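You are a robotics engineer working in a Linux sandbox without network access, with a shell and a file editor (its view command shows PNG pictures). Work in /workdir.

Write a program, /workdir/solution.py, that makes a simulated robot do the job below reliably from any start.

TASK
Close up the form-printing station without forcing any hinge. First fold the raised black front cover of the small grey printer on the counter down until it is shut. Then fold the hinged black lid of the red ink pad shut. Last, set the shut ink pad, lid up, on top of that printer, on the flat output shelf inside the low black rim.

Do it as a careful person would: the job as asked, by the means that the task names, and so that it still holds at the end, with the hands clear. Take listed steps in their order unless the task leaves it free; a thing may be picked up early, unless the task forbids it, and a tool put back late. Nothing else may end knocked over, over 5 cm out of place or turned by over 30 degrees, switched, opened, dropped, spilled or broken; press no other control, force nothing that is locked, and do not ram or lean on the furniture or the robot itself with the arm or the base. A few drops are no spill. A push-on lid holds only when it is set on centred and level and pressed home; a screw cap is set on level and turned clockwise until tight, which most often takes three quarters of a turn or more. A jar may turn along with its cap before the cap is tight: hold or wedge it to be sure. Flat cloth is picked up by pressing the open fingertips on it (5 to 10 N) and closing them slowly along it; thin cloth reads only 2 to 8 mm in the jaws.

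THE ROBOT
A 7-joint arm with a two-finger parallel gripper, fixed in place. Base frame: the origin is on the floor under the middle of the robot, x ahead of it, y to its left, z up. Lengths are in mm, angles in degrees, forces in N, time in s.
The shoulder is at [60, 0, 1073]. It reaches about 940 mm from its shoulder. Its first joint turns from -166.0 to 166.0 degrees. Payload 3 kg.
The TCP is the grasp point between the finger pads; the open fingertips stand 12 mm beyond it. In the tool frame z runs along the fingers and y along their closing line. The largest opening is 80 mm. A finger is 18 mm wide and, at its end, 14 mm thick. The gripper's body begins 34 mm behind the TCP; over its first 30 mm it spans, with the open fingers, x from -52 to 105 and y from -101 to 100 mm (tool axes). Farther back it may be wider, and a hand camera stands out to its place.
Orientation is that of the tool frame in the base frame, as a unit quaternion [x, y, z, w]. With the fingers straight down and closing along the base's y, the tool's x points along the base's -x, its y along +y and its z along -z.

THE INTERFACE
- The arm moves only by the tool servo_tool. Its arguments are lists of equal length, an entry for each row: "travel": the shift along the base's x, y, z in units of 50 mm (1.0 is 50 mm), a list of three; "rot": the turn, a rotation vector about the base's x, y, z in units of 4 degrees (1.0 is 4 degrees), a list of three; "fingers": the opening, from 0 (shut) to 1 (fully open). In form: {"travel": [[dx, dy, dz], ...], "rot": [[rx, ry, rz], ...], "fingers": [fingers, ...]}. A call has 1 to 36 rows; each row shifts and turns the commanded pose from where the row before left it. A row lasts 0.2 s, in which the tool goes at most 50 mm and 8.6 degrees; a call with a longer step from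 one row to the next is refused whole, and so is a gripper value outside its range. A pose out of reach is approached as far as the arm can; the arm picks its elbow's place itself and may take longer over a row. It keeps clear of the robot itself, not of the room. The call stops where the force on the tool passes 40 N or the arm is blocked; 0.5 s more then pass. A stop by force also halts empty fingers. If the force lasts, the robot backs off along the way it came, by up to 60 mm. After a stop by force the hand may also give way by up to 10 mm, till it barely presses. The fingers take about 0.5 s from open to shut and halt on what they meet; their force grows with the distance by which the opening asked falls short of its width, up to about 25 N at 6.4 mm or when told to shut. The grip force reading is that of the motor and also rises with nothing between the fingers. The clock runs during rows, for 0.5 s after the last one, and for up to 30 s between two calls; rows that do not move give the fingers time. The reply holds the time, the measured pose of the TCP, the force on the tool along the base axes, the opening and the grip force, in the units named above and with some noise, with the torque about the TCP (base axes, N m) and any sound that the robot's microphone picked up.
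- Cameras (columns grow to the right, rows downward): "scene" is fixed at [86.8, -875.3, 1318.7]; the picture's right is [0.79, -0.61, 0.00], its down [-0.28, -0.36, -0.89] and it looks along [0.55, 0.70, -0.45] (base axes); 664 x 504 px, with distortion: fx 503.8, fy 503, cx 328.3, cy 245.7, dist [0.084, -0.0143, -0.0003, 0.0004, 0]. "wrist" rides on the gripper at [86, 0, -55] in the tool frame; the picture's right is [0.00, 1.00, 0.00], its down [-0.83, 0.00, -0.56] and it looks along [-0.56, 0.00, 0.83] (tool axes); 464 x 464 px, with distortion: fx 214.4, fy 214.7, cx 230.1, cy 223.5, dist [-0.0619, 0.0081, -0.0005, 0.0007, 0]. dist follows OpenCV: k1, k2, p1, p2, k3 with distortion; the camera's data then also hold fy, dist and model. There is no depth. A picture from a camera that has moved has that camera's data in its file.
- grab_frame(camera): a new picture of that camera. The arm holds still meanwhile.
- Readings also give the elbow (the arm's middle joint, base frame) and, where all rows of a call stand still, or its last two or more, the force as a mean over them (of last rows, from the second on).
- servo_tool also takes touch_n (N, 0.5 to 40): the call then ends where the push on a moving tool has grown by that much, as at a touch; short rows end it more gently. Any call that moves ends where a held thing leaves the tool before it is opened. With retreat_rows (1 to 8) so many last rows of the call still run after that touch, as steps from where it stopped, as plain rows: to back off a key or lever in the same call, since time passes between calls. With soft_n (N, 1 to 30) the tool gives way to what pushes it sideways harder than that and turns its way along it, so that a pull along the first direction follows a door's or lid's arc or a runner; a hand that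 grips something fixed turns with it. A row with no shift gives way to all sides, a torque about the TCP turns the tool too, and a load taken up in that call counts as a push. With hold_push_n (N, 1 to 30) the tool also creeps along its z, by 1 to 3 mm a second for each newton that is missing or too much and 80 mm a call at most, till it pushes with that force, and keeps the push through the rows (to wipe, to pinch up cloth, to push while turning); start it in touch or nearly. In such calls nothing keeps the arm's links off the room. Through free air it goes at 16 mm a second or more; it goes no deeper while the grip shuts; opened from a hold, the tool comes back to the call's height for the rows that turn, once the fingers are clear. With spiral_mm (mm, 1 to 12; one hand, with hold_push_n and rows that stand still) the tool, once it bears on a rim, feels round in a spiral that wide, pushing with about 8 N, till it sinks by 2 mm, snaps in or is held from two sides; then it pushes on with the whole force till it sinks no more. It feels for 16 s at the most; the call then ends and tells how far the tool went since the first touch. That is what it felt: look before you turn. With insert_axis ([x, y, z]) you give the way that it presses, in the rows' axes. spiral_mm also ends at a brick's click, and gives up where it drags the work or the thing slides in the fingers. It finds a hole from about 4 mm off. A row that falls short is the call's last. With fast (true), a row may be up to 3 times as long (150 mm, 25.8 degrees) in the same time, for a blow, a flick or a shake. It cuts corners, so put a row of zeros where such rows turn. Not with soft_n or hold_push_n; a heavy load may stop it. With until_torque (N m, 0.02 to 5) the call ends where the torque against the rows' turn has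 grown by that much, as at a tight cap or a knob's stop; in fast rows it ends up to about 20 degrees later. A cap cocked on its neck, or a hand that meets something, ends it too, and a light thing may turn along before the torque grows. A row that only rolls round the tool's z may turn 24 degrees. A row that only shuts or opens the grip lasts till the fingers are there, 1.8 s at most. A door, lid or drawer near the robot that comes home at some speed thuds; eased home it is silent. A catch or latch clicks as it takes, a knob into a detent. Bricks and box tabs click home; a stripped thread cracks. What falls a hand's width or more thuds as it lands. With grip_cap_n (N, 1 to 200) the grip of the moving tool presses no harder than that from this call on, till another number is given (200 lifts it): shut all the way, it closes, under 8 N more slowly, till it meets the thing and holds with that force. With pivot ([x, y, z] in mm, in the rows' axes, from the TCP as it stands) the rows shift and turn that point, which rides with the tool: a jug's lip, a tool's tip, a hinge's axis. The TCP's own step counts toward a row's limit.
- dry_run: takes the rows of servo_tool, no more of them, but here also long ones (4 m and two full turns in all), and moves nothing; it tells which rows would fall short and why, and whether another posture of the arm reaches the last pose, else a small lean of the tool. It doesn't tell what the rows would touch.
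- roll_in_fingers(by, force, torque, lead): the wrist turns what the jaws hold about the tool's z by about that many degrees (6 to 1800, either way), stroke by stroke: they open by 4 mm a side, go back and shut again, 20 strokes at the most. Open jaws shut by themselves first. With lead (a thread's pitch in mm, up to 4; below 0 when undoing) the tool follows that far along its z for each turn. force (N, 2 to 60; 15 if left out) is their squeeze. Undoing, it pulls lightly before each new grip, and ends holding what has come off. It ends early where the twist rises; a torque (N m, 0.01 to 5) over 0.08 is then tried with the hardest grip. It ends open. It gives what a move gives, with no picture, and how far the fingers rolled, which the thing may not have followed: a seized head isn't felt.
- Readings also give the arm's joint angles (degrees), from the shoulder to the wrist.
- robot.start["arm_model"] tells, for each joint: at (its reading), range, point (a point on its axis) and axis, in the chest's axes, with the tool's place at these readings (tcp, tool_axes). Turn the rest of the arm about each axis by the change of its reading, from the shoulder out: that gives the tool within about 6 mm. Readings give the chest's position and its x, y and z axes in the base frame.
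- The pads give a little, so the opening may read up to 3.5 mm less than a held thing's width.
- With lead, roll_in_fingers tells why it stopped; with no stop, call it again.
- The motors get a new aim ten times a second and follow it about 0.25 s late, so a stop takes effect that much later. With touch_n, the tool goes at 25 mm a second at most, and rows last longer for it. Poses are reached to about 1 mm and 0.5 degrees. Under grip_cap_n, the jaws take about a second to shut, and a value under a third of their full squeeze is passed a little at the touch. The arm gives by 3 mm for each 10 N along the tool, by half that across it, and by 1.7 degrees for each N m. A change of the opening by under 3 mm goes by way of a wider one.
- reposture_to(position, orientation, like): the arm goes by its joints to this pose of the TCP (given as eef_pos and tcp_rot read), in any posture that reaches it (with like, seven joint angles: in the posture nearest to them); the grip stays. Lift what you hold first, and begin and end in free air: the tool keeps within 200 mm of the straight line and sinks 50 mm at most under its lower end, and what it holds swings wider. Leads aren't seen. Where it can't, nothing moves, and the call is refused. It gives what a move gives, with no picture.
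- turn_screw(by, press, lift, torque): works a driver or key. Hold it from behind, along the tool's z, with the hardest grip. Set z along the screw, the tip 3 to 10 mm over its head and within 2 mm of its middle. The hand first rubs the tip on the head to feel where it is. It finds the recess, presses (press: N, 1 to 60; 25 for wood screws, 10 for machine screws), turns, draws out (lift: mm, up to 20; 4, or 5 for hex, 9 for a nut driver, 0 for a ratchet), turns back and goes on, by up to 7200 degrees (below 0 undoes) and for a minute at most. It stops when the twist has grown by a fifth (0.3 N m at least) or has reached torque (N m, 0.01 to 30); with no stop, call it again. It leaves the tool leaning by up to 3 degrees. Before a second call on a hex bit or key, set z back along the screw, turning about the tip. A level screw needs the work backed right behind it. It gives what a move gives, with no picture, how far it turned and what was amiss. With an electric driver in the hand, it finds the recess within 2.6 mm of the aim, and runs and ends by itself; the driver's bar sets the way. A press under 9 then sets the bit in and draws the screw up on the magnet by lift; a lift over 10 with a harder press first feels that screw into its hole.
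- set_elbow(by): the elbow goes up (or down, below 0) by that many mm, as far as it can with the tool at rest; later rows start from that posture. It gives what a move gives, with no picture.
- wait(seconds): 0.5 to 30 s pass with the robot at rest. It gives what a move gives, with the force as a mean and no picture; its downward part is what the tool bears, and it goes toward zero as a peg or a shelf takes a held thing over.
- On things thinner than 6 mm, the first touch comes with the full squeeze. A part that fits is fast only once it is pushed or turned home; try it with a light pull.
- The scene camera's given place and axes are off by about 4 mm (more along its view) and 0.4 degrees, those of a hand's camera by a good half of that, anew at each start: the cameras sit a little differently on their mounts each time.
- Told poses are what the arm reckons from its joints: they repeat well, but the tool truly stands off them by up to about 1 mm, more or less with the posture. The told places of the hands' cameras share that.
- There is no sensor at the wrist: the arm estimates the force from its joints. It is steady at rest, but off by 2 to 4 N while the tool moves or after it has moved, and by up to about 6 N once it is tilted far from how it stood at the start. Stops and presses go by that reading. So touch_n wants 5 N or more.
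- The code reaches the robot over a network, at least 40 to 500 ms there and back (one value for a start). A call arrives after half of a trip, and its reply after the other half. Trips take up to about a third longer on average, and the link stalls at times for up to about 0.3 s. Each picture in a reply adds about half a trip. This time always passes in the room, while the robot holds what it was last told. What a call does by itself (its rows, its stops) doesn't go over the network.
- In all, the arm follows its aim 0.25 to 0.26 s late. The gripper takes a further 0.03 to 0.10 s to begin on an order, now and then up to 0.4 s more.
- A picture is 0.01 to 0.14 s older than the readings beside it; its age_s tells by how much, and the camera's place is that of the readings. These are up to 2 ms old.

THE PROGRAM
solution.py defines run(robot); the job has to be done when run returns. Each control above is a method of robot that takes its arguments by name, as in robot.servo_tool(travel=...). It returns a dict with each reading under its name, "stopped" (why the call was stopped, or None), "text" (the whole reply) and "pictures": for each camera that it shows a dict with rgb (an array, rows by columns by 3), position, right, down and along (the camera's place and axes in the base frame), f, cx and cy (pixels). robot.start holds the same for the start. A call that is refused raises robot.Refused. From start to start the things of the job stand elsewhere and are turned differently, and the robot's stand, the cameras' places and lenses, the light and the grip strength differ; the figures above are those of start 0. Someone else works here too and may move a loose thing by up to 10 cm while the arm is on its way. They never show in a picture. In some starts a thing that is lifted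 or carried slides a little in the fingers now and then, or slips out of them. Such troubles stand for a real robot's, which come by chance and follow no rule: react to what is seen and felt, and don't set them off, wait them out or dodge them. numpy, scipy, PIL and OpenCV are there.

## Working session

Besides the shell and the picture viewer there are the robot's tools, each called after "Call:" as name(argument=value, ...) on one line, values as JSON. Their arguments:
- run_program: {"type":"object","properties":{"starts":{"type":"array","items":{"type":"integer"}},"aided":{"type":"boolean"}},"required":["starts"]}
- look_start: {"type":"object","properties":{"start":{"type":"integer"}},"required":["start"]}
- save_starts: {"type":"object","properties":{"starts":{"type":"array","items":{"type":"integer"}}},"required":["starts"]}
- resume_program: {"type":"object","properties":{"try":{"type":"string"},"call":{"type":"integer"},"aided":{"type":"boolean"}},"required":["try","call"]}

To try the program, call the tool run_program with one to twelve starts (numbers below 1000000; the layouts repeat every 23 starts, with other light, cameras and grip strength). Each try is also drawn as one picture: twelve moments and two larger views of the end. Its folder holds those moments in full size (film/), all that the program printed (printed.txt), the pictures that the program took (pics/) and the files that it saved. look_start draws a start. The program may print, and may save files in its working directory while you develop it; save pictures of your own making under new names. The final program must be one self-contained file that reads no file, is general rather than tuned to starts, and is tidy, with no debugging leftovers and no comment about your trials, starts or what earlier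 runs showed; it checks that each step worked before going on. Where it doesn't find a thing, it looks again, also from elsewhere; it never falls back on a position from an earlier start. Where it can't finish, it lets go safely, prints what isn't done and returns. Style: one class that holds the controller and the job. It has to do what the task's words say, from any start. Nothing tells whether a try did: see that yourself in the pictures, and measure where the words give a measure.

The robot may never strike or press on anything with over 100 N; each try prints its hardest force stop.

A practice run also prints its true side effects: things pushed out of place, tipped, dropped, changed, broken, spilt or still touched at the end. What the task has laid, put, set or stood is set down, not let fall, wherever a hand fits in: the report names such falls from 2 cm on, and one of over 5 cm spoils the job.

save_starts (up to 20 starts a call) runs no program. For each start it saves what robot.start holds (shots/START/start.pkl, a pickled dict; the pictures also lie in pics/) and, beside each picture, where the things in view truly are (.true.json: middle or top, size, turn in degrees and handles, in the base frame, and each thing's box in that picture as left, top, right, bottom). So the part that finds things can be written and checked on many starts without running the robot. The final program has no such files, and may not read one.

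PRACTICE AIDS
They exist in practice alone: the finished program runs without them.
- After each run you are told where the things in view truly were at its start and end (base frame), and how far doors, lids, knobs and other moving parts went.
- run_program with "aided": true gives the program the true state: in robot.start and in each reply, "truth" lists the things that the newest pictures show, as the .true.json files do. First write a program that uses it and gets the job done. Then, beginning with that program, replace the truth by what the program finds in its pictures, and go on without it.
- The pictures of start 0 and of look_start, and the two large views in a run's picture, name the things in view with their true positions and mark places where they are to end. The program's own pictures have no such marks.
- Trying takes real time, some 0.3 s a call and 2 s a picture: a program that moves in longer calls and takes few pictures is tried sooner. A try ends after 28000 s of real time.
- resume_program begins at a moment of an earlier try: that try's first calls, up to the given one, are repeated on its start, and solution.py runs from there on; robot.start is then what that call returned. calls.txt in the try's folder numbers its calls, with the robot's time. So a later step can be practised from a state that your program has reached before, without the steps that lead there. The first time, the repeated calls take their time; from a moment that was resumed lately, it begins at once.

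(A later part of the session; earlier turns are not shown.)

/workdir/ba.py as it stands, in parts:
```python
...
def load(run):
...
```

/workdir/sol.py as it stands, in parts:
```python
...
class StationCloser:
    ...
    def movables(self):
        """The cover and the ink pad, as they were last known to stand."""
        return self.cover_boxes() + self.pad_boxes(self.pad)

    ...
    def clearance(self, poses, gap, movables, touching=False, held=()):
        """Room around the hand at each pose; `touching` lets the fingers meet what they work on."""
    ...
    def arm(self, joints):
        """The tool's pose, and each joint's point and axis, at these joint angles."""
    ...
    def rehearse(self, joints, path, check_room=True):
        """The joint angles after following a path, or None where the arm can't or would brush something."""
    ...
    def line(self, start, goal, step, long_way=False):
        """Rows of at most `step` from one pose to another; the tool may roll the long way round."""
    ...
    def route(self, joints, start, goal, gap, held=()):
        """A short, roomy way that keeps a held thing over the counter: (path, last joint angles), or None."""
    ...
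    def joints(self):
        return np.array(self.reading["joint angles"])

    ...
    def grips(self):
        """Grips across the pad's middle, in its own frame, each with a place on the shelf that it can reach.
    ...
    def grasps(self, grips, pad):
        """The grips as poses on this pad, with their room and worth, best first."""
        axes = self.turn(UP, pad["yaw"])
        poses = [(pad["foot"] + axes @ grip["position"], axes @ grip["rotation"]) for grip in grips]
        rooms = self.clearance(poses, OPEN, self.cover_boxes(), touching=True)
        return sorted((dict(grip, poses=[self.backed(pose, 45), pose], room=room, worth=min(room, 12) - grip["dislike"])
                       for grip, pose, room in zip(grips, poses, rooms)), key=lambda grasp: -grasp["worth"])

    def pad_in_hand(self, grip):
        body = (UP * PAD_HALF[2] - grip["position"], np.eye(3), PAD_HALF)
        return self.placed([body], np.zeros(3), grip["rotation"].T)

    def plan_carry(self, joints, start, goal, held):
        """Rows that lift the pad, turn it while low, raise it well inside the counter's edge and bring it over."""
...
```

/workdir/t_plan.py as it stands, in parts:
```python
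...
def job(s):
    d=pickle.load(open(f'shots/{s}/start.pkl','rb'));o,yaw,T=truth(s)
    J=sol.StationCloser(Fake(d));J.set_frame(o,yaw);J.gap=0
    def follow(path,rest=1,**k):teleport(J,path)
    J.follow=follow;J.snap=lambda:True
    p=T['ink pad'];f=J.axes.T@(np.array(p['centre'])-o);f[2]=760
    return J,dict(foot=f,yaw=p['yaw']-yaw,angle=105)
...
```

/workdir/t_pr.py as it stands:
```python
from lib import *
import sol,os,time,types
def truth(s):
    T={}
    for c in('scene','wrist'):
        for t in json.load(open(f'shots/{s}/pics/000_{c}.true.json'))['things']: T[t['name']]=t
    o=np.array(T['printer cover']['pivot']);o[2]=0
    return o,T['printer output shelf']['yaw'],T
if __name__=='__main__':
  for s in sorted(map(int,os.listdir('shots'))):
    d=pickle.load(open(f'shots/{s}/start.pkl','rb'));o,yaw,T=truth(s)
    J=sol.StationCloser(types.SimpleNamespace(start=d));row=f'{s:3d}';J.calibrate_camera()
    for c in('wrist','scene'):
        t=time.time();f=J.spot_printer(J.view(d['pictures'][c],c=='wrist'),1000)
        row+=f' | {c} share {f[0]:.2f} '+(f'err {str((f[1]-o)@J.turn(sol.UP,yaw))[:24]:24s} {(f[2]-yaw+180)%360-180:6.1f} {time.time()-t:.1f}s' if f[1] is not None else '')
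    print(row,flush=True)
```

Call:
resume_program(try="032_start312", call=65, aided=true)

```text
start 312: the program crashed; ended at 182 s after 1 calls; force stops 0; side effects: ink pad lid is still touched; picture: runs/038_start312/film.png
truly, at the start (base frame, mm): printer cover middle [752.0, 170.0, 937.0], turned to 80.0 degrees (shut 0.0, open 135.0); ink pad lid middle [650.0, -29.0, 802.0], turned to 105.1 degrees (shut 0.0, open 178.0); ink pad middle [640.0, 22.0, 766.0], turned -169.0 degrees; printer output shelf top [750.0, 360.0, 931.0], turned -90.0 degrees; printer power switch middle [586.0, 135.0, 789.0], turned to -12.0 degrees (shut -12.0, open 12.0); paper guide middle [674.0, 142.0, 813.0], slid to 0.0 (shut 0.0, open 34.0)
truly, at the end (base frame, mm): printer cover middle [752.0, 198.0, 871.0], turned to -0.0 degrees (shut 0.0, open 135.0); ink pad lid middle [759.0, 315.0, 945.0], turned to -0.0 degrees (shut 0.0, open 178.0); ink pad middle [759.0, 315.0, 937.0], turned 179.0 degrees; printer output shelf top [750.0, 360.0, 931.0], turned -90.0 degrees; form printer middle [763.0, 261.0, 857.0], turned -90.0 degrees; print key middle [930.0, 380.0, 932.0], slid to -0.0 (shut 0.0, open 2.0); form printer cord middle [969.0, 461.0, 859.0]; paper guide middle [674.0, 142.0, 813.0], slid to 0.0 (shut 0.0, open 34.0); form printer plug middle [994.0, 465.0, 1060.0], turned -90.0 degrees; printer power switch middle [586.0, 135.0, 789.0], turned to -12.0 degrees (shut -12.0, open 12.0); wad of forms middle [872.0, -54.0, 944.0], turned -90.0 degrees; wad of forms middle [869.0, -64.0, 1014.0], turned -90.0 degrees; wad of forms middle [872.0, -54.0, 922.0], turned -90.0 degrees; wad of forms middle [874.0, -55.0, 900.0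], turned -90.0 degrees; wad of forms middle [875.0, -58.0, 970.0], turned -90.0 degrees; wad of forms middle [882.0, -61.0, 986.0], turned -90.0 degrees
truly, parts that move: printer cover turns from 0 (shut) to 135 (open) degrees: 80 at the start, -0 to 80 on the way, -0 at the end; ink pad lid turns from 0 (shut) to 178 (open) degrees: 105.1 at the start, -0 to 105.1 on the way, -0 at the end; printer power switch turns from -12 (shut) to 12 (open) degrees: -12 at the start, -12 to -12 on the way, -12 at the end; paper guide slides from 0 (shut) to 34 (open) mm: 0 at the start, 0 to 0 on the way, 0 at the end; copier lid turns from 0 (shut) to 80 (open) degrees: -0 at the start, -0 to -0 on the way, -0 at the end; copy key slides from 0 (shut) to 2 (open) mm: -0 at the start, -0 to -0 on the way, -0 at the end; print key slides from 0 (shut) to 2 (open) mm: -0 at the start, -0 to -0 on the way, -0 at the end
181.6 [773.1, 336.4, 960.1] 0.0 29.3 [759.0, 315.0, 937.0] 179.0 0 [759.0, 315.0, 945.0] -0.0 [1.0, -0.02, 0.0] None None
[0.009, 0.996, 0.0, 0.088]
Traceback (most recent call last):
  File "solution.py", line 9, in run
    show(robot.grab_frame(camera='wrist'))
    ~~~~^^^^^^^^^^^^^^^^^^^^^^^^^^^^^^^^^^
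  File "solution.py", line 7, in show
    print(r['time'],r['eef_pos'],r['finger_gap'],r['finger_force'],p.get('centre'),p.get('yaw'),p.get('tilt'),l.get('centre'),l.get('now'),l.get('axis'),r.get('heard'),r['stopped'])
          ~^^^^^^^^
KeyError: 'time'
```

```bash
cd /workdir && grep -c "dangling" runs/*/log.txt | grep -v ":0"; python3 - <<'E'
import re,glob
n=0
for f in sorted(glob.glob('runs/*/log.txt')):
    for l in open(f):
        m=re.search(r'at \[([^\]]*)\].* gap (\d+\.\d).*TRUE pad \[([^\]]*)\] yaw (\S+) tilt (\S+) lid (\S+)',l)
        if not m: continue
        h=list(map(float,m[1].split()));p=list(map(float,m[3].split()));gap=float(m[2])
        if 67<gap<74 and h[2]>1000 and h[0]<-100:
            n+=1
            if abs(float(m[6]))>0.3 or int(m[5])>1: print(f.split('/')[1],h,p,gap,'tilt',m[5],'lid',m[6],'dz',round(h[2]-p[2],1))
print(n)
E
```

```text
runs/018_start2/log.txt:1
runs/018_start27/log.txt:1
runs/018_start6/log.txt:1
runs/019_start1/log.txt:1
runs/019_start17/log.txt:1
runs/019_start22/log.txt:1
runs/020_start21/log.txt:1
018_start2 [-126.6, -47.3, 1035.9] [-126.7, -47.7, 1021.0] 71.5 tilt 1 lid 0.4 dz 14.9
018_start6 [-127.4, 0.1, 1035.9] [-125.6, 3.4, 1014.0] 71.8 tilt 20 lid 12.6 dz 21.9
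019_start17 [-127.5, -0.7, 1034.0] [-88.6, -1.3, 982.0] 71.4 tilt 90 lid 90.3 dz 52.0
019_start17 [-127.0, -0.2, 1018.8] [-88.6, -0.3, 967.0] 71.4 tilt 90 lid 90.0 dz 51.8
019_start17 [-127.2, -0.2, 1017.9] [-88.6, -1.3, 967.0] 71.8 tilt 90 lid 89.3 dz 50.9
019_start22 [-125.0, -26.3, 1033.7] [-145.2, -24.4, 983.0] 71.5 tilt 60 lid 61.0 dz 50.7
020_start17 [-126.9, -49.2, 1035.4] [-107.1, -49.7, 988.0] 71.4 tilt 60 lid 59.2 dz 47.4
020_start21 [-125.8, 0.8, 1033.8] [-159.3, 5.3, 978.0] 70.9 tilt 82 lid 83.2 dz 55.8
020_start21 [-126.5, 1.5, 1025.4] [-159.3, 5.3, 971.0] 71.0 tilt 81 lid 82.2 dz 54.4
020_start21 [-126.8, -0.7, 1037.0] [-159.3, 2.3, 982.0] 71.0 tilt 81 lid 82.2 dz 55.0
021_start28 [-126.0, -24.8, 1036.0] [-126.8, -24.6, 1031.0] 71.6 tilt 180 lid -0.0 dz 5.0
026_start107 [-127.0, -0.4, 1033.5] [-126.9, -0.3, 1023.0] 71.8 tilt 1 lid 2.2 dz 10.5
027_start107 [-127.7, 0.6, 1034.0] [-128.0, 1.3, 1019.0] 71.8 tilt 1 lid 0.6 dz 15.0
027_start6 [-127.7, -0.5, 1036.0] [-106.7, 0.4, 988.0] 71.4 tilt 60 lid 60.5 dz 48.0
22
```

```bash
cd /workdir && cat lib.py | head -80; cat ed.py; cat mc.py
```

```text
import numpy as np, cv2, pickle, json
from PIL import Image
np.set_printoptions(precision=1,suppress=True,linewidth=160)
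class Cam:
    def __init__(s,p,S=np.eye(3),o=np.zeros(3)):
        s.rgb=p['rgb'];s.c=S.T@(np.array(p['position'])-o);s.R=np.stack([p['right'],p['down'],p['along']])@S
        s.K=np.array([[p['f'],0,p['cx']],[0,p['fy'],p['cy']],[0,0,1.]]);s.d=np.array(p['dist'],float)
    def proj(s,P):
        q=(np.asarray(P,float)-s.c)@s.R.T;z=np.maximum(q[...,2],1e-3);x=q[...,0]/z;y=q[...,1]/z;r=np.minimum(x*x+y*y,4);k1,k2,p1,p2,k3=s.d
        f=1+k1*r+k2*r*r
        return np.stack([s.K[0,0]*(x*f+2*p1*x*y+p2*(r+2*x*x))+s.K[0,2],s.K[1,1]*(y*f+p1*(r+2*y*y)+2*p2*x*y)+s.K[1,2]],-1)
    def ray(s,uv):
        n=cv2.undistortPointsIter(np.array(uv,float).reshape(-1,1,2),s.K,s.d,None,None,(3,30,1e-8)).reshape(-1,2)
        r=np.c_[n,np.ones(len(n))]@s.R;return r/np.linalg.norm(r,axis=1,keepdims=True)
    def plane(s,uv,ax,v):
        r=s.ray(uv);return s.c+r*((v-s.c[ax])/r[:,ax])[:,None]
    def ortho(s,ax,v,ra,rb,sc=2,grid=50,gain=1):
        a=np.arange(ra[0],ra[1],1/sc);b=np.arange(rb[1],rb[0],-1/sc);A,B=np.meshgrid(a,b)
        L=[A,B];L.insert(ax,np.full_like(A,v));uv=s.proj(np.stack(L,-1)).astype(np.float32)
        im=cv2.remap(s.rgb,uv[...,0],uv[...,1],cv2.INTER_CUBIC)
        im=(255*(im/255.)**(1/gain)).astype(np.uint8)
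        if grid:
            for x in range(int(np.ceil(ra[0]/grid))*grid,ra[1],grid):
                i=int((x-ra[0])*sc);im[::4,i]=(0,255,0);cv2.putText(im,str(x),(i+2,12),0,.4,(255,255,0))
            for y in range(int(np.ceil(rb[0]/grid))*grid+ (grid if rb[0]%grid==0 else 0),rb[1],grid):
                j=int((rb[1]-y)*sc);im[j,::4]=(0,255,0);cv2.putText(im,str(y),(2,j-2),0,.4,(255,255,0))
        return im
def tri(obs):
    A=np.zeros((3,3));b=np.zeros(3)
    for c,uv in obs:
        r=c.ray(uv)[0];M=np.eye(3)-np.outer(r,r);A+=M;b+=M@c.c
    P=np.linalg.solve(A,b);return P,[round(float(np.linalg.norm(c.proj(P)-uv)),1) for c,uv in obs]
def sheet(ims,n,path):
    h=max(i.shape[0] for i in ims);w=max(i.shape[1] for i in ims);out=np.zeros((h*((len(ims)+n-1)//n),w*n,3),np.uint8)
    for k,i in enumerate(ims):
        if i.ndim==2:i=np.dstack([i]*3)
        out[k//n*h:k//n*h+i.shape[0],k%n*w:k%n*w+i.shape[1]]=i
    Image.fromarray(out).save(path)
import re,sys
def sub(old,new,f='sol.py'):
    s=open(f).read();assert s.count(old)==1,(s.count(old),old[:60]);open(f,'w').write(s.replace(old,new))
def method(name,new,f='sol.py'):
    s=open(f).read();m=re.search(r'^    def %s\(.*?(?=^    def |^    @|^    # ---|^\ndef |\Z)'%name,s,re.S|re.M);assert m,name
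    open(f,'w').write(s[:m.start()]+(new.strip('\n')+'\n\n' if new.strip() else '')+s[m.end():])
from t_plan import *
seed=int(sys.argv[1]);N=int(sys.argv[2])
for i in range(seed,seed+N):
    rng=np.random.default_rng(i);s=int(rng.integers(23));J,_=job(s)
    while True:
        pad=dict(foot=np.array([rng.uniform(150,300),rng.uniform(-135,-30),760]),yaw=rng.uniform(-180,180),angle=105)
        P=J.skin(J.pad_boxes(pad),10);P=P[P[:,2]>761]
        if J.distance(P,J.obstacles+[J.box((0,-150,760),(121,175,820))]).min()>4:break
    out=f"{i} s{s} {pad['foot'][:2].round()} {pad['yaw']:.0f} "
    try:
        J.look(np.array([-20,-70,931]),np.array([-20,-200,1180.]),[-90])
        J.cover_angle=100;a=np.linspace(108,0,13);P=J.first_workable(J.fold_options(J.cover(),a,np.linspace(68,58,13),[(-110,0)],[J.box(*sol.PAD_ROOM)]),0)
        teleport(J,P['way']+J.chain(P['poses']+[J.backed(P['poses'][-1],45)],20));J.cover_angle=0
        J.look(C,C+[0,-65,240]);J.pad=pad
        P=J.plan_lid(pad) if hasattr(J,'plan_lid') else lidplan(J,pad);out+=f"lid {P and round(P['room'])} "
        if P:teleport(J,P['way']+J.chain(P['poses']+[J.backed(P['poses'][-1],45)],20))
        pad['angle']=0;J.pad_stayed=lambda t:True;mv=J.shift;J.shift=lambda o,st,**k:(mv(o,st),k.get('touch_n'))[1]
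        out+=grasping(J)
    except Exception as e: out+=f'ERR {e!r}'
    print(out,flush=True)
```

```bash
cd /workdir && cat t_plan.py; tail -15 mc12.txt; ls shots | tr '\n' ' '
```

```text
from lib import *
import sol,types,time,sys
from t_pr import truth
from sol import UP,Y
from scipy.spatial.transform import Rotation as Ro
class Fake:
    Refused=KeyError
    def __init__(s,d):s.start=d
def teleport(J,path):
    q=J.rehearse(J.joints(),path,False)
    while q is None: path=path[:-1];print('(short)',end='');q=J.rehearse(J.joints(),path,False)
    p,R=path[-1];J.reading=dict(J.reading,eef_pos=J.origin+J.axes@p,tcp_rot=Ro.from_matrix(J.axes@R).as_quat());J.reading['joint angles']=q
def job(s):
    d=pickle.load(open(f'shots/{s}/start.pkl','rb'));o,yaw,T=truth(s)
    J=sol.StationCloser(Fake(d));J.set_frame(o,yaw);J.gap=0
    def follow(path,rest=1,**k):teleport(J,path)
    J.follow=follow;J.snap=lambda:True
    p=T['ink pad'];f=J.axes.T@(np.array(p['centre'])-o);f[2]=760
    return J,dict(foot=f,yaw=p['yaw']-yaw,angle=105)
np.set_printoptions(legacy='1.25')
C=np.mean(sol.FREE_COUNTER,0)
def lidplan(J,pad):
    a=np.linspace(pad['angle'],0,13);return J.first_workable(J.fold_options(J.lid(pad),a,np.interp(a,[0,35,75],[46,48,62]),[(0,0),(-30,4),(30,4)],[J.flap_box(J.cover(),0)]),0)
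def grasping(J):
    G=J.grips();out='';t=time.time()
    for k in range(4):
        J.look(C,C+[0,-65,240]) or print('NOLOOK');g=J.plan_grasp(G,J.pad,8-2*k)
        if g:break
        J.slide_pad(J.pad);out+=f"slid{J.gap} "
    out+=f"grasp {g and round(g['room'])}"
    if g:
        c=np.array([p for p,R in g['carry']]);R=g['release'][1]
        out+=f" rel y{g['release'][0][1]:.0f} cam{R[1,0]:.1f} tilt{R[1,2]:.2f} lowy {c[c[:,2]<830,1].min():.0f} highy {c[c[:,2]>830,1].min():.0f} maxz {c[:,2].max():.0f} n {len(c)} t{time.time()-t:.1f}"
    return out
if __name__=='__main__':
  for s in map(int,sys.argv[1:]):
    J,pad=job(s);t=time.time()
    print(s,pad['foot'][:2],round((pad['yaw']+180)%360-180),J.look(np.array([-20,-70,931]),np.array([-20,-200,1180.]),[-90]),end=' ')
    J.cover_angle=100;a=np.linspace(108,0,13);P=J.first_workable(J.fold_options(J.cover(),a,np.linspace(68,58,13),[(-110,0)],[J.box(*sol.PAD_ROOM)]),0)
    print('cov',round(P['room']),P['how'][1],P['how'][2].round().tolist(),P['how'][3].round().tolist(),end=' ');teleport(J,P['way']+J.chain(P['poses']+[J.backed(P['poses'][-1],45)],20));J.cover_angle=0
    J.look(C,C+[0,-65,240]);J.pad=pad;t=time.time()
    P=lidplan(J,pad)
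    print('lid',P and (round(P['room']),P['how'][:2],P['how'][2].round().tolist(),P['how'][3].round().tolist(),P['how'][4]),end=' ')
    if P:teleport(J,P['way']+J.chain(P['poses']+[J.backed(P['poses'][-1],45)],20))
    pad['angle']=0;J.pad_stayed=lambda t:True;mv=J.shift;J.shift=lambda o,st,**k:(mv(o,st),k.get('touch_n'))[1]
    print(grasping(J),flush=True)
37 s3 [ 249. -128.] 73 lid 14 slid70 grasp 12 rel y-25 cam0.9 tilt0.42 lowy -115 highy -115 maxz 1036 n 45 t9.6
38 s5 [224. -89.] -6 lid None slid0 grasp 11 rel y0 cam0.8 tilt0.57 lowy -115 highy -100 maxz 1050 n 51 t0.7
39 s22 [ 231. -121.] -70 lid 13 slid70 grasp 17 rel y-25 cam-1.0 tilt-0.09 lowy -115 highy -100 maxz 1050 n 49 t0.5
40 s12 [201. -72.] 83 lid 4 slid0 slid70 grasp 12 rel y-25 cam1.0 tilt0.17 lowy -135 highy -135 maxz 1035 n 43 t15.9
41 s15 [240. -99.] 44 lid 13 grasp 13 rel y-48 cam-0.9 tilt0.34 lowy -99 highy -100 maxz 1036 n 40 t4.8
42 s2 [ 233. -128.] 118 lid 4 slid70 grasp 14 rel y-48 cam0.8 tilt0.57 lowy -115 highy -100 maxz 1050 n 47 t0.2
43 s11 [ 238. -111.] 91 lid 12 slid70 grasp 12 rel y0 cam0.8 tilt0.57 lowy -115 highy -100 maxz 1050 n 48 t0.3
44 s15 [ 193. -113.] 174 lid 14 grasp 18 rel y0 cam0.8 tilt0.57 lowy -115 highy -115 maxz 1050 n 95 t10.5
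45 s21 [239. -92.] 62 lid 14 slid0 slid70 grasp 14 rel y0 cam0.8 tilt0.57 lowy -115 highy -100 maxz 1050 n 50 t11.9
46 s11 [266. -81.] 89 lid 14 slid0 slid70 grasp 8 rel y-48 cam0.9 tilt0.34 lowy -125 highy -125 maxz 1036 n 43 t11.8
47 s2 [ 233. -123.] 92 lid 7 slid70 grasp 13 rel y-48 cam0.8 tilt0.57 lowy -115 highy -100 maxz 1050 n 46 t0.2
48 s2 [239. -81.] 70 lid 13 slid0 slid70 grasp 11 rel y-48 cam0.8 tilt0.57 lowy -115 highy -100 maxz 1050 n 48 t0.9
49 s0 [239. -94.] 45 lid 13 grasp 13 rel y0 cam-1.0 tilt0.17 lowy -95 highy -100 maxz 1035 n 42 t0.3
50 s17 [233. -93.] -84 lid 12 slid0 slid70 grasp 19 rel y-48 cam0.9 tilt0.34 lowy -125 highy -125 maxz 1036 n 40 t1.4
51 s8 [ 196. -108.] -100 lid 7 slid0 slid70 grasp 9 rel y0 cam0.9 tilt0.42 lowy -115 highy -115 maxz 1036 n 47 t5.3
0 1 10 11 12 13 14 15 16 17 18 19 2 20 21 22 23 24 25 3 4 46 47 5 6 7 8 9 
```

```bash
cd /workdir && export OMP_NUM_THREADS=1 OPENBLAS_NUM_THREADS=1; cat > t40.py <<'E'
from t_plan import *
d=pickle.load(open('runs/033_start314/start.pkl','rb'))
print(d.keys())
J,pad=job(15)
print(J.robot.start['arm_model']['range'],J.robot.start['arm_model']['at'])
J.reading=d;J.cover_angle=0
f=J.axes.T@(np.array([383,517,760])-J.origin);J.pad=dict(foot=f,yaw=127+45,angle=0);print(J.pad,J.pose())
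G=J.grips();print(len(G))
for g in [g for g in J.grasps(G,J.pad) if g['room']>1][:60]:
    hover,pose=g['poses'];way=J.route(J.joints(),J.pose(),hover,80)
    q=way and J.rehearse(way[1],J.line(hover,pose,25))
    c=q is not None and J.plan_carry(q,pose,g['release'],J.pad_in_hand(g))
    print(round(float(g['room']),1),pose[1][:,0],pose[1][:,2],g['release'][0][1],g['release'][1][:,0],bool(way),q,bool(c))
E
python3 t40.py
```

```text
dict_keys(['stopped', 'text', 'time', 'eef_pos', 'tcp_rot', 'contact_force', 'moment', 'finger_gap', 'finger_force', 'joint angles', 'elbow', 'chest position', 'chest axes', 'taken', 'truth', 'pictures', 'arm_model'])
[[-164.0, 164.0], [-99.0, 99.0], [-164.0, 164.0], [6.0, 174.0], [-164.0, 164.0], [-33.0, 179.0], [-209.0, 119.0]] [55.91, -19.77, 1.51, 126.31, 0.43, 73.47, 57.08]
{'foot': array([ 229.1, -113.1,  760. ]), 'yaw': 172, 'angle': 0} (array([ 252.6, -183.4,  909.9]), array([[-0.5,  0.9, -0.2],
       [ 0.7,  0.5,  0.5],
       [ 0.5,  0.1, -0.8]]))
38
12.1 [-0.9  0.1  0.5] [-0.5  0.1 -0.9] 0.0 [0.  0.9 0.5] False None False
14.9 [-0.9  0.1  0.4] [-0.4  0.1 -0.9] -25.0 [0.  0.9 0.4] False None False
12.1 [-0.9  0.1  0.5] [-0.5  0.1 -0.9] -25.0 [0.  0.9 0.5] False None False
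16.2 [-1.   0.1  0.3] [-0.3  0.  -1. ] -48.0 [0.  1.  0.3] False None False
17.0 [-0.9  0.1  0.3] [-0.3  0.  -0.9] -48.0 [0.  0.9 0.3] False None False
14.9 [-0.9  0.1  0.4] [-0.4  0.1 -0.9] -48.0 [0.  0.9 0.4] False None False
12.1 [-0.9  0.1  0.5] [-0.5  0.1 -0.9] -48.0 [0.  0.9 0.5] False None False
10.1 [ 1.  -0.1  0.3] [ 0.3 -0.  -1. ] -48.0 [-0.   1.   0.3] False None False
8.9 [ 0.9 -0.1  0.3] [ 0.3 -0.  -0.9] -48.0 [-0.   0.9  0.3] False None False
7.9 [ 0.9 -0.1  0.4] [ 0.4 -0.1 -0.9] -25.0 [-0.   0.9  0.4] False None False
6.9 [ 0.9 -0.1  0.5] [ 0.5 -0.1 -0.9] 0.0 [-0.   0.9  0.5] False None False
6.3 [-0.8  0.1  0.6] [-0.6  0.1 -0.8] 0.0 [0.  0.8 0.6] False None False
6.0 [ 0.8 -0.1  0.6] [ 0.6 -0.1 -0.8] 0.0 [-0.   0.8  0.6] False None False
7.9 [ 0.9 -0.1  0.4] [ 0.4 -0.1 -0.9] -48.0 [-0.   0.9  0.4] False None False
6.9 [ 0.9 -0.1  0.5] [ 0.5 -0.1 -0.9] -25.0 [-0.   0.9  0.5] False None False
6.3 [-0.8  0.1  0.6] [-0.6  0.1 -0.8] -25.0 [0.  0.8 0.6] False None False
5.2 [ 0.8 -0.1  0.6] [ 0.6 -0.1 -0.8] 0.0 [-0.   0.8  0.6] False None False
6.0 [ 0.8 -0.1  0.6] [ 0.6 -0.1 -0.8] -25.0 [-0.   0.8  0.6] False None False
6.9 [ 0.9 -0.1  0.5] [ 0.5 -0.1 -0.9] -48.0 [-0.   0.9  0.5] False None False
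6.3 [-0.8  0.1  0.6] [-0.6  0.1 -0.8] -48.0 [0.  0.8 0.6] False None False
6.0 [ 0.8 -0.1  0.6] [ 0.6 -0.1 -0.8] -48.0 [-0.   0.8  0.6] False None False
5.2 [ 0.8 -0.1  0.6] [ 0.6 -0.1 -0.8] -25.0 [-0.   0.8  0.6] False None False
5.2 [ 0.8 -0.1  0.6] [ 0.6 -0.1 -0.8] -48.0 [-0.   0.8  0.6] False None False
2.2 [-0.8  0.1  0.6] [-0.6  0.1 -0.8] 0.0 [0.  0.8 0.6] False None False
2.2 [-0.8  0.1  0.6] [-0.6  0.1 -0.8] -25.0 [0.  0.8 0.6] False None False
2.2 [-0.8  0.1  0.6] [-0.6  0.1 -0.8] -48.0 [0.  0.8 0.6] False None False
```

```bash
cd /workdir && export OMP_NUM_THREADS=1 OPENBLAS_NUM_THREADS=1; python3 - <<'E'
import re,glob,numpy as np
Q=[]
for f in sorted(glob.glob('runs/0[23]*/log.txt')):
    for l in open(f):
        m=re.search(r'at \[([^\]]*)\].* q \[([^\]]*)\]',l)
        if m:
            q=list(map(int,m[2].split()));Q.append(q)
            if q[5]<8: print(f.split('/')[1],m[1],q)
Q=np.array(Q);print(len(Q));print(np.percentile(Q,[0,1,5,50,95,99,100],axis=0))
E
cat >> t40.py <<'E'
for g in J.grasps(G,J.pad)[:9:7]:
  for lw in (0,1):
    q=J.joints();print('---')
    for r in J.line(J.pose(),g['poses'][0],30,lw):
        q2=J.rehearse(q,[r],False)
        print(q2)
        if q2 is None:break
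        q=q2
E
python3 t40.py | sed -n '31,200p'
```

```text
020_start17 201.6 -39.7 865.3 [-69, 39, -12, 111, -3, -3, 1]
020_start17 200.1 -39.1 837.3 [-70, 42, -12, 110, -3, -6, 2]
020_start21   50.6 -113.4  875.2 [-5, 36, 29, 118, 6, -1, -96]
020_start21   47.1 -113.1  873.2 [-5, 37, 30, 117, 6, -2, -96]
020_start21   79.  -123.3  904.2 [-14, 32, 36, 123, 6, 0, -98]
021_start28   51.2 -114.   875.  [-41, 35, 24, 120, -7, -4, -77]
021_start28   46.9 -114.6  872.8 [-40, 35, 24, 119, -7, -5, -77]
021_start28   78.1 -124.8  903.8 [-50, 30, 31, 125, -8, -3, -79]
021_start28  221.7 -191.8  907.9 [-13, 12, -22, 136, -86, 2, -84]
021_start28 279.3 -94.6 818.4 [-50, 33, 8, 120, -60, 6, -180]
021_start28 279.5 -93.8 797.4 [-47, 36, 5, 118, -63, 4, -176]
021_start28 279.5 -93.7 793.1 [-46, 37, 4, 118, -63, 3, -176]
021_start28  229.4 -116.9  792.9 [-38, 35, 1, 119, -67, 4, -166]
021_start28  229.2 -117.8  823.  [-42, 31, 6, 122, -61, 7, -173]
021_start28  253.5 -183.4  909.9 [-34, 13, -9, 141, -64, -11, -142]
021_start28  253.6 -183.4  909.9 [-34, 13, -9, 141, -64, -11, -142]
021_start40  222.8 -192.6  908.1 [-50, 17, -34, 142, -21, -10, -148]
021_start44   50.7 -113.2  875.5 [-5, 36, 30, 118, 12, -2, -101]
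021_start44   47.5 -113.8  872.4 [-3, 36, 29, 118, 11, -2, -101]
021_start44   79.7 -124.1  904.  [-12, 31, 35, 123, 11, 0, -102]
021_start44  214.7 -200.4  905.4 [26, 16, -21, 126, -128, -2, 21]
021_start44  222. -217.  997. [72, 20, -69, 118, -147, -24, -17]
021_start44  187.8 -130.8  818.5 [34, 48, -32, 90, -142, -27, -60]
021_start44  254.5 -183.5  910.4 [1, 21, -5, 117, -132, -16, -78]
021_start44  -18.9 -159.4 1040.6 [4, 18, 19, 112, -101, -3, -88]
021_start44  -20.3 -159.6 1040.5 [-5, 19, 29, 112, -102, 1, -89]
021_start45   51.  -114.1  875.6 [-29, 32, 47, 133, 22, -5, -121]
021_start45   48.9 -114.1  873.7 [-29, 32, 47, 133, 22, -6, -121]
021_start45   80.7 -125.   905.4 [-41, 27, 56, 137, 22, -2, -122]
021_start45  221.9 -191.9  908.2 [-7, 8, 8, 155, 4, -16, -184]
021_start45  221.4 -191.8  907.9 [16, 8, -19, 155, -16, -16, -166]
021_start45  221.5 -191.7  907.9 [16, 8, -19, 155, -16, -16, -166]
021_start47   49.9 -114.3  875.8 [2, 38, 25, 114, -3, -2, -83]
021_start47   46.5 -113.9  872.6 [4, 38, 24, 113, -3, -1, -83]
021_start47   78.1 -124.   904.1 [-5, 33, 30, 119, -4, 0, -85]
021_start47 182.1 -34.4 867.8 [31, 41, -18, 107, -10, 1, 16]
021_start47 179.9 -34.6 837.5 [32, 45, -18, 106, -9, -2, 16]
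021_start47  223.2 -191.8  908.6 [1, 15, 8, 132, -84, 6, -90]
022_start0  165.6 -160.9  917.2 [20, 19, -62, 142, -15, 7, -95]
022_start0 283.5 -25.  872.2 [-68, 38, 12, 120, -11, -21, -20]
022_start0 282.4 -24.5 842.6 [-67, 42, 11, 118, -10, -23, -20]
022_start12   51.1 -114.3  875.3 [-10, 33, 28, 126, -37, -7, -57]
022_start12   46.9 -113.7  873.3 [-8, 33, 27, 125, -36, -7, -57]
022_start12   79.2 -124.4  904.7 [-23, 29, 39, 131, -38, -4, -59]
023_start0  165.6 -160.6  916.9 [20, 19, -62, 142, -18, 7, -93]
023_start0 213.  -82.6 813.6 [-33, 35, -9, 120, 55, 3, -4]
023_start0 214.4 -84.  791.1 [-36, 38, -6, 118, 57, 1, -6]
023_start0 214.7 -84.  788.2 [-36, 38, -5, 118, 57, 1, -6]
023_start0  225.9 -115.4  786.1 [-49, 36, 9, 123, 63, -7, -17]
023_start0  226.3 -117.3  815.6 [-40, 31, -2, 126, 59, -1, -10]
023_start12   51.2 -114.3  876.1 [-10, 33, 29, 126, -36, -6, -58]
023_start12   46.9 -113.7  873.2 [-9, 33, 28, 125, -36, -6, -57]
023_start12   79.2 -123.6  905.1 [-24, 29, 40, 130, -37, -3, -60]
023_start12  223.4 -105.1  813.9 [-4, 32, 8, 116, -126, 6, 5]
023_start12 196.5 -26.8 864.9 [10, 34, -6, 112, -72, 0, 78]
023_start12 197.4 -25.6 835.3 [16, 38, -14, 108, -79, -4, 88]
023_start12  277.6 -160.9  916.1 [-57, 15, 63, 146, 26, 3, 95]
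024_start1   50.7 -113.4  875.9 [8, 37, 22, 112, 14, 0, -98]
024_start1   50.  -113.4  874.8 [8, 37, 22, 112, 14, 0, -98]
024_start1   50.1 -113.5  874.6 [7, 38, 22, 112, 14, -1, -98]
024_start1   47.5 -113.4  875.8 [8, 37, 21, 112, 14, 0, -97]
024_start1   48.6 -113.8  873.7 [8, 37, 22, 112, 14, 0, -98]
024_start1   47.6 -113.6  874.3 [8, 38, 22, 112, 14, 0, -98]
024_start1   47.4 -113.7  874.1 [8, 38, 22, 112, 14, 0, -98]
024_start1   46.8 -113.9  873.9 [9, 37, 21, 112, 14, 0, -97]
024_start1   46.9 -113.7  873.7 [8, 38, 22, 112, 14, 0, -98]
024_start1   46.8 -113.8  873.7 [9, 38, 21, 112, 14, 0, -97]
024_start1   74.  -124.5  901.7 [2, 32, 26, 118, 14, 0, -99]
024_start1 182.5 -36.  866.5 [33, 41, -19, 107, -4, 0, 11]
024_start1 181.3 -36.6 837.2 [32, 45, -18, 106, -4, -2, 12]
026_start107  254.4 -182.8  909.9 [-83, -14, 150, 136, 94, 3, 80]
026_start108   51.3 -114.2  874.7 [34, 40, 32, 115, -14, 0, -82]
026_start108   46.1 -113.5  872.4 [35, 40, 31, 114, -14, 0, -81]
026_start108   78.6 -124.4  904.2 [25, 35, 38, 120, -14, 2, -83]
026_start108 215.4 -87.3 797.6 [46, 41, 4, 110, -40, 6, -93]
026_start108 215.7 -86.7 792.9 [46, 42, 4, 110, -40, 6, -92]
026_start108  225.1 -114.8  790.6 [48, 39, 0, 116, -43, 1, -89]
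026_start108  226.8 -117.2  819.5 [44, 35, 4, 118, -42, 5, -92]
026_start108  223.  -192.2  906.8 [45, 16, 1, 131, -86, 0, -94]
026_start108  254.5 -183.6  910.7 [12, 20, 30, 136, -53, -4, -165]
026_start108  254.5 -183.6  910.7 [12, 20, 30, 136, -53, -4, -165]
027_start22   50.9 -114.1  874.7 [-23, 29, 44, 129, 52, -3, -146]
027_start22   47.6 -113.9  873.4 [-22, 30, 44, 129, 52, -3, -145]
027_start22   80.  -124.5  905.1 [-30, 22, 48, 133, 53, 3, -146]
027_start6   50.7 -113.4  875.8 [-7, 32, 32, 128, 6, -7, -94]
027_start6   47.9 -113.6  873.1 [-7, 32, 33, 128, 6, -8, -94]
027_start6   80.1 -123.9  904.9 [-19, 27, 42, 133, 4, -5, -95]
027_start6  189.3 -183.2  910.9 [85, 21, -70, 147, -25, 0, -102]
029_start113   51.3 -113.6  875.4 [0, 35, 27, 117, 24, 0, -111]
029_start113   49.4 -114.1  874.2 [0, 35, 27, 117, 24, -1, -111]
029_start113   81.2 -124.   905.6 [-8, 29, 32, 122, 24, 1, -113]
030_start210  277.8 -160.8  916.6 [18, 13, 39, 140, 37, 5, 91]
030_start210  251.7 -177.2  917.6 [51, 10, 10, 146, 19, -8, 80]
030_start210  276.  -140.8  939.7 [-2, 17, 56, 139, 12, 5, -10]
030_start212  250.9 -177.1  917.4 [-21, 12, -1, 142, 52, -7, 55]
030_start213  250.9 -179.3  918.2 [32, 8, -13, 141, 86, -2, 19]
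030_start215  251.  -177.8  918.8 [-82, 14, 0, 134, 63, 3, 31]
030_start218  251.3 -177.9  918.  [52, 10, 12, 145, 40, -8, 62]
030_start219  251.3 -178.5  917.2 [-1, 9, 20, 143, 75, -6, 27]
030_start222  251.5 -178.4  918.9 [60, 10, 6, 144, 44, -7, 60]
030_start223  251.3 -177.5  918.1 [45, 15, 12, 138, 36, -4, 60]
030_start223  255.5 -180.9  930.6 [6, 21, 53, 140, 42, -18, -13]
030_start224  251.2 -179.1  917.9 [-55, 16, -21, 133, 72, 4, 30]
030_start228  250.9 -178.4  918.7 [-8, 13, 20, 141, 27, -6, 67]
030_start228  236.2 -224.8  930.5 [-43, 14, 57, 153, 23, -23, 10]
030_start228  249.5 -180.4  940.7 [-56, 18, 62, 140, 5, 6, -7]
030_start229  251.2 -178.2  917.9 [0, 6, 6, 142, 83, 3, 8]
030_start251  251.9 -177.6  917.6 [34, 15, -18, 134, 73, 2, 31]
788
[[-147.    -74.    -70.     46.   -158.    -27.   -184.  ]
 [-102.13  -72.    -59.13   53.   -129.    -16.   -166.  ]
 [ -86.    -44.    -32.65   57.    -78.     -3.   -150.  ]
 [   2.     27.      7.    115.      0.     34.    -55.  ]
 [  62.65   54.    140.    140.     81.3    74.65   68.65]
 [  72.     58.13  146.    147.39  124.43   85.     88.26]
 [  90.     62.    157.    161.    157.     90.    106.  ]]
2.2 [-0.8  0.1  0.6] [-0.6  0.1 -0.8] -25.0 [0.  0.8 0.6] False None False
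2.2 [-0.8  0.1  0.6] [-0.6  0.1 -0.8] -48.0 [0.  0.8 0.6] False None False
---
[  61.7   20.9  -18.5  123.5 -113.7  -19.3  -96.9]
[  61.    25.9  -18.9  118.  -116.2  -24.8  -99.5]
None
---
[  61.4   16.7  -17.3  128.5 -108.7  -14.4  -90.1]
[  64.2   17.7  -20.6  128.1 -107.1  -16.   -84.5]
[  66.6   18.8  -23.5  127.5 -106.1  -17.7  -78.1]
[  68.7   20.   -25.9  126.7 -105.5  -19.4  -71.4]
[  70.3   21.2  -28.   125.9 -105.2  -21.   -64.4]
[  71.7   22.4  -29.8  125.1 -104.8  -22.6  -57.4]
[  72.9   23.6  -31.3  124.3 -104.5  -24.2  -50.4]
[  73.9   24.8  -32.7  123.4 -104.3  -25.8  -43.3]
[  74.8   26.   -34.   122.6 -104.   -27.3  -36.2]
[  75.6   27.3  -35.2  121.7 -103.8  -28.9  -29.1]
[  76.2   28.5  -36.2  120.8 -103.5  -30.4  -22. ]
[  76.8   29.8  -37.2  119.9 -103.3  -31.9  -14.9]
[  77.3   31.   -38.   119.  -103.1  -33.4   -7.7]
[  77.7   32.3  -38.8  118.  -102.8  -34.9   -0.6]
[  78.    33.5  -39.6  117.1 -102.6  -36.3    6.6]
[  78.3   34.7  -40.2  116.1 -102.4  -37.8   13.7]
[  78.5   36.   -40.8  115.1 -102.1  -39.2   20.9]
[  78.7   37.2  -41.4  114.1 -101.9  -40.6   28.1]
[  78.8   38.4  -41.9  113.1 -101.7  -42.    35.2]
[  78.8   39.6  -42.4  112.1 -101.5  -43.4   42.4]
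[  78.9   40.8  -42.8  111.1 -101.3  -44.7   49.6]
[  78.9   42.   -43.2  110.  -101.1  -46.1   56.8]
[  78.8   43.2  -43.5  109.  -100.9  -47.4   64.1]
[  78.7   44.3  -43.9  107.9 -100.7  -48.6   71.3]
[  78.6   45.5  -44.2  106.8 -100.6  -49.9   78.5]
[  78.5   46.6  -44.4  105.6 -100.4  -51.2   85.8]
[  78.3   47.8  -44.7  104.5 -100.2  -52.4   93. ]
[  78.1   48.9  -44.9  103.4 -100.1  -53.6  100.3]
[ 77.9  50.  -45.1 102.2 -99.9 -54.8 107.6]
None
---
None
---
[  69.8   18.   -25.   126.1 -115.2  -15.7  -94.7]
[  74.8   20.   -29.5  123.3 -120.4  -17.5  -94.2]
[  78.    21.9  -32.2  120.8 -124.7  -19.   -94.8]
[  80.1   23.7  -33.8  118.5 -128.5  -20.5  -96.3]
[  81.5   25.3  -34.8  116.3 -131.9  -21.8  -98.2]
[  82.5   26.9  -35.3  114.1 -135.   -23.1 -100.6]
[  83.1   28.4  -35.4  112.  -138.   -24.4 -103.3]
[  83.4   29.8  -35.3  110.  -140.8  -25.6 -106.3]
[  83.5   31.2  -34.9  108.  -143.4  -26.9 -109.5]
[  83.3   32.5  -34.3  106.  -146.   -28.1 -112.8]
[  83.1   33.8  -33.6  104.  -148.5  -29.4 -116.4]
[  82.7   35.1  -32.7  101.9 -150.9  -30.6 -120.1]
[  82.2   36.4  -31.8   99.9 -153.3  -31.9 -124. ]
[  81.6   37.6  -30.7   97.9 -155.6  -33.3 -127.9]
[  80.9   38.8  -29.6   95.9 -157.8  -34.6 -132.1]
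None
```

```bash
cd /workdir && export OMP_NUM_THREADS=1 OPENBLAS_NUM_THREADS=1; cat > t41.py <<'E'
from t_plan import *
import re,glob
cases=[(15,np.array([58.1, 15.8, -13.4, 128.7, -111.3, -12.7, -94.7]),'314')]
for f in sorted(glob.glob('runs/0[123]*/log.txt')):
    s=int(f.split('start')[1].split('/')[0])%23
    for l in open(f):
        m=re.search(r'at \[([^\]]*)\].* q \[([^\]]*)\]',l)
        if m:
            q=np.array(list(map(float,m[2].split())))
            if q[5]<5 and abs(q[4])>60 and float(m[1].split()[2])>812:cases.append((s,q,f.split('/')[1]))
for s,q,n in cases:
    J,_=job(s);J.cover_angle=0
    out=f'{n} {q.astype(int)} {J.arm(q)[0].round()}'
    for tgt in ([0,110,0,70],[0,120,0,60]):
        g=q.copy();g[[1,3,4,5]]=tgt
        path=[J.arm(x)[:2] for x in np.linspace(q,g,36)]
        r=J.clearance(path,80,J.movables());e=J.rehearse(q,path)
        out+=f' | room {r[0]:.0f} {r.min():.0f} end {path[-1][0].round()} {None if e is None else e.astype(int)}'
    print(out)
E
python3 t41.py
```

```text
314 [  58   15  -13  128 -111  -12  -94] [ 252. -183.  910.] | room 97 12 end [ 369. -147. 1128.] [ 62   0 -17 110   0  70 -94] | room 97 24 end [ 369. -163. 1061.] [ 62   0 -17 120   0  60 -94]
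010_start12 [  5  34   0 110 -71   3  75] [192. -17. 870.] | room 6 -42 end [ 275. -133. 1128.] [ -4   0   9 109   0  69  75] | room 6 -34 end [ 277. -148. 1061.] [ -5   0  10 119   0  60  75]
010_start12 [  9  38  -5 107 -80   1  87] [194. -20. 839.] | room 8 -53 end [ 285. -132. 1128.] [  0   0   4 110   0  69  87] | room 8 -49 end [ 286. -147. 1061.] [ -2   0   6 120   0  59  87]
011_start12 [  5  34   0 110 -73   3  78] [191. -19. 869.] | room 8 -42 end [ 275. -133. 1128.] [ -4   0   9 109   0  69  78] | room 8 -36 end [ 277. -148. 1061.] [ -5   0  10 119   0  60  78]
011_start12 [  8  38  -4 107 -78   1  84] [194. -17. 841.] | room 6 -52 end [ 285. -132. 1128.] [ -1   0   5 110   0  69  84] | room 6 -48 end [ 286. -147. 1061.] [ -3   0   7 120   0  59  84]
011_start12 [  8  37  -4 109 -78   0  84] [192. -28. 839.] | room 17 -53 end [ 285. -132. 1128.] [ -1   0   5 110   0  69  84] | room 17 -43 end [ 286. -147. 1061.] [ -3   0   7 120   0  59  84]
011_start12 [  2  35   3 113 -69   2  73] [191. -40. 843.] | room 19 -41 end [ 275. -133. 1128.] [ -7   0  12 109   0  70  73] | room 19 -25 end [ 277. -148. 1061.] [ -9   0  14 119   0  60  73]
012_start27 [ -22   30   53  133  -64    4 -172] [ 256. -180.  913.] | room 95 62 end [ 352. -215. 1128.] [ -40    0   71  109    0   70 -172] | room 95 69 end [ 348. -230. 1061.] [ -45    0   76  119    0   60 -172]
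012_start27 [ -20   54   43  102 -146  -29 -132] [ 314. -196.  869.] | room 52 52 end [ 426. -239. 1128.] None | room 52 52 end [ 420. -254. 1061.] None
012_start27 [  28   26   28   98 -136  -23  -95] [   1. -138. 1045.] | room 82 82 end [ 110. -209. 1128.] [ 44   0  11 110   0  69 -94] | room 82 82 end [ 112. -224. 1061.] [ 47   0   8 120   0  59 -94]
012_start31 [ -84   35  -13  120  -62  -10 -119] [ 239. -125.  820.] | room 24 -5 end [ 332. -194. 1128.] [ -93    0   -3  109    0   70 -119] | room 24 12 end [ 330. -210. 1062.] [ -95    0   -1  119    0   60 -119]
015_start10 [ -10   25   32  126   74    4 -163] [  49. -116.  877.] | room 2 -2 end [  14. -171. 1128.] [  -4    0   26  109    0   70 -163] | room 2 -2 end [  20. -185. 1062.] [  -3    0   25  119    0   60 -163]
015_start10 [  -8   26   31  125   73    3 -161] [  41. -113.  874.] | room -4 -9 end [   5. -175. 1128.] [  -2    0   25  109    0   70 -161] | room -4 -8 end [  11. -189. 1062.] [  -1    0   24  119    0   60 -161]
018_start27 [  10   18   24  131  -90    0 -104] [ 226. -192.  910.] | room 100 48 end [ 323. -209. 1128.] [   4    0   29  109    0   70 -104] | room 100 58 end [ 320. -224. 1061.] [   3    0   30  119    0   60 -104]
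018_start27 [  10   18   24  131  -90    0 -104] [ 226. -192.  910.] | room 100 48 end [ 323. -209. 1128.] [   4    0   29  109    0   70 -104] | room 100 58 end [ 320. -224. 1061.] [   3    0   30  119    0   60 -104]
019_start17 [-88  15  -1 132 -87   0 -92] [ 217. -195.  908.] | room 97 42 end [ 305. -190. 1128.] [-91   0   2 109   0  70 -92] | room 97 46 end [ 305. -206. 1061.] [-92   0   3 119   0  60 -92]
019_start17 [ -70   19    0  106 -118   -8  -67] [ -11. -156. 1037.] | room 92 92 end [ 123. -224. 1128.] [-69   0   0 110   0  69 -67] | room 92 91 end [ 128. -238. 1061.] [-69   0   0 120   0  60 -67]
021_start28 [-13  12 -22 136 -86   2 -84] [ 217. -191.  910.] | room 96 24 end [ 284. -157. 1128.] [-15   0 -19 110   0  69 -83] | room 96 34 end [ 287. -172. 1061.] [-16   0 -18 120   0  59 -83]
021_start28 [ -34   13   -9  141  -64  -11 -142] [ 254. -187.  907.] | room 95 32 end [ 362. -149. 1128.] [ -40    0   -2  110    0   69 -141] | room 95 35 end [ 362. -164. 1061.] [ -41    0   -1  120    0   59 -141]
021_start28 [ -34   13   -9  141  -64  -11 -142] [ 254. -187.  907.] | room 95 32 end [ 362. -149. 1128.] [ -40    0   -2  110    0   69 -141] | room 95 35 end [ 362. -164. 1061.] [ -41    0   -1  120    0   59 -141]
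021_start44 [  26   16  -21  126 -128   -2   21] [ 210. -198.  909.] | room 114 37 end [ 275. -182. 1128.] [ 28   0 -23 110   0  69  20] | room 114 44 end [ 277. -197. 1061.] [ 28   0 -23 120   0  59  20]
021_start44 [  72   20  -69  118 -147  -24  -17] [ 218. -218.  993.] | room 141 87 end [ 295. -181. 1128.] None | room 141 85 end [ 295. -196. 1061.] None
021_start44 [  34   48  -32   90 -142  -27  -60] [ 194. -129.  822.] | room 26 -23 end [ 304. -181. 1128.] None | room 26 -20 end [ 305. -196. 1061.] None
021_start44 [   1   21   -5  117 -132  -16  -78] [ 259. -179.  913.] | room 94 10 end [ 363. -182. 1128.] [ 12   0 -16 110   0  69 -78] | room 94 13 end [ 362. -197. 1061.] [ 13   0 -17 120   0  59 -78]
021_start44 [   4   18   19  112 -101   -3  -88] [ -21. -160. 1041.] | room 96 92 end [ 105. -225. 1128.] [  0   0  23 109   0  70 -87] | room 96 90 end [ 111. -239. 1061.] [ -1   0  24 119   0  60 -87]
021_start44 [  -5   19   29  112 -102    1  -89] [ -17. -153. 1045.] | room 100 91 end [  96. -229. 1128.] [-10   0  34 109   0  70 -88] | room 100 91 end [ 103. -243. 1061.] [-11   0  35 119   0  60 -88]
023_start12 [ 10  34  -6 112 -72   0  78] [195. -32. 857.] | room 20 -45 end [ 285. -132. 1128.] [  1   0   2 110   0  69  78] | room 20 -33 end [ 286. -147. 1061.] [  0   0   4 120   0  59  78]
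023_start12 [ 16  38 -14 108 -79  -4  88] [200. -24. 841.] | room 14 -56 end [ 305. -131. 1128.] [  6   0  -4 110   0  69  88] | room 14 -50 end [ 305. -146. 1061.] [  4   0  -2 120   0  59  88]
026_start107 [-83 -14 150 136  94   3  80] [ 252. -184.  910.] | room 98 37 end [ 157. -188. 1128.] [-79   0 146 110   0  69  80] | room 98 44 end [ 162. -202. 1061.] [-78   0 145 120   0  59  80]
026_start108 [ 45  16   1 131 -86   0 -94] [ 218. -196.  907.] | room 97 45 end [ 306. -198. 1128.] [ 41   0   4 109   0  70 -93] | room 97 51 end [ 307. -213. 1061.] [ 40   0   5 119   0  60 -93]
030_start213 [ 32   8 -13 141  86  -2  19] [ 253. -180.  921.] | room 83 45 end [ 142. -161. 1128.] [ 34   0 -15 109   0  70  18] | room 83 48 end [ 147. -176. 1062.] [ 34   0 -15 119   0  60  18]
030_start215 [-82  14   0 134  63   3  31] [ 253. -174.  917.] | room 76 46 end [ 186. -196. 1128.] [-78   0  -3 110   0  69  31] | room 76 53 end [ 188. -211. 1062.] [-77   0  -4 120   0  59  31]
030_start219 [ -1   9  20 143  75  -6  27] [ 254. -183.  911.] | room 84 39 end [ 142. -161. 1128.] [  2   0  16 110   0  69  26] | room 84 45 end [ 147. -175. 1061.] [  2   0  16 120   0  59  26]
030_start224 [-55  16 -21 133  72   4  30] [ 253. -180.  914.] | room 81 53 end [ 179. -207. 1128.] [-49   0 -26 110   0  69  30] | room 81 61 end [ 183. -222. 1061.] [-48   0 -27 120   0  59  30]
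030_start229 [  0   6   6 142  83   3   8] [ 246. -176.  922.] | room 80 37 end [ 166. -134. 1128.] [  1   0   4 110   0  69   7] | room 80 41 end [ 167. -149. 1061.] [  1   0   4 120   0  59   7]
030_start251 [ 34  15 -18 134  73   2  31] [ 250. -177.  916.] | room 79 50 end [ 170. -202. 1128.] [ 38   0 -22 110   0  69  30] | room 79 57 end [ 174. -216. 1061.] [ 39   0 -23 120   0  59  30]
```

```bash
cd /workdir && export OMP_NUM_THREADS=1 OPENBLAS_NUM_THREADS=1; cat > t42.py <<'E'
exec(open('t41.py').read().split('for s,q,n in cases')[0])
for tgt in ([0,120,0,60],[0,130,0,55],[0,125,0,45],[0,135,0,50],[0,120,0,45],[0,130,0,65],[0,110,0,45],[0,140,0,60]):
    R=[];ok=0
    for s,q,n in cases:
        J,_=job(s);J.cover_angle=0
        g=q.copy();g[[1,3,4,5]]=tgt
        path=[J.arm(x)[:2] for x in np.linspace(q,g,48)]
        r=J.clearance(path,80,J.movables())
        if r[0]>60:R.append(r.min());ok+=J.rehearse(q,path) is not None
    print(tgt,np.sort(R)[:8],len(R),ok,path[-1][0])
E
python3 t42.py
```

```text
[0, 120, 0, 60] [13.3 23.7 33.5 34.8 34.8 40.8 44.  44. ] 23 22 [ 173.9 -216.5 1061.4]
[0, 130, 0, 55] [21.6 32.8 44.9 47.6 47.6 47.7 56.9 57.7] 23 22 [ 186.3 -259.7  991.5]
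[0, 125, 0, 45] [18.5 24.2 39.8 39.8 40.8 42.9 45.4 46.7] 23 22 [ 167.7 -194.7 1047.8]
[0, 135, 0, 50] [33.9 35.7 54.7 55.5 55.5 59.2 62.6 63.9] 23 22 [ 191.1 -276.4  961.9]
[0, 120, 0, 45] [12.1 18.4 30.1 37.6 40.9 41.3 41.3 43.2] 23 22 [ 160.  -167.9 1091.3]
[0, 130, 0, 65] [27.2 28.1 50.6 51.4 51.4 52.1 59.7 61.2] 23 22 [ 196.8 -296.5  982.6]
[0, 110, 0, 45] [ 8.8 20.3 24.3 25.2 29.  29.  34.8 37.3] 23 22 [ 147.9 -125.7 1184.8]
[0, 140, 0, 60] [45.5 46.  63.  64.  64.3 68.7 68.7 70.5] 23 22 [ 212.5 -351.   923.2]
```

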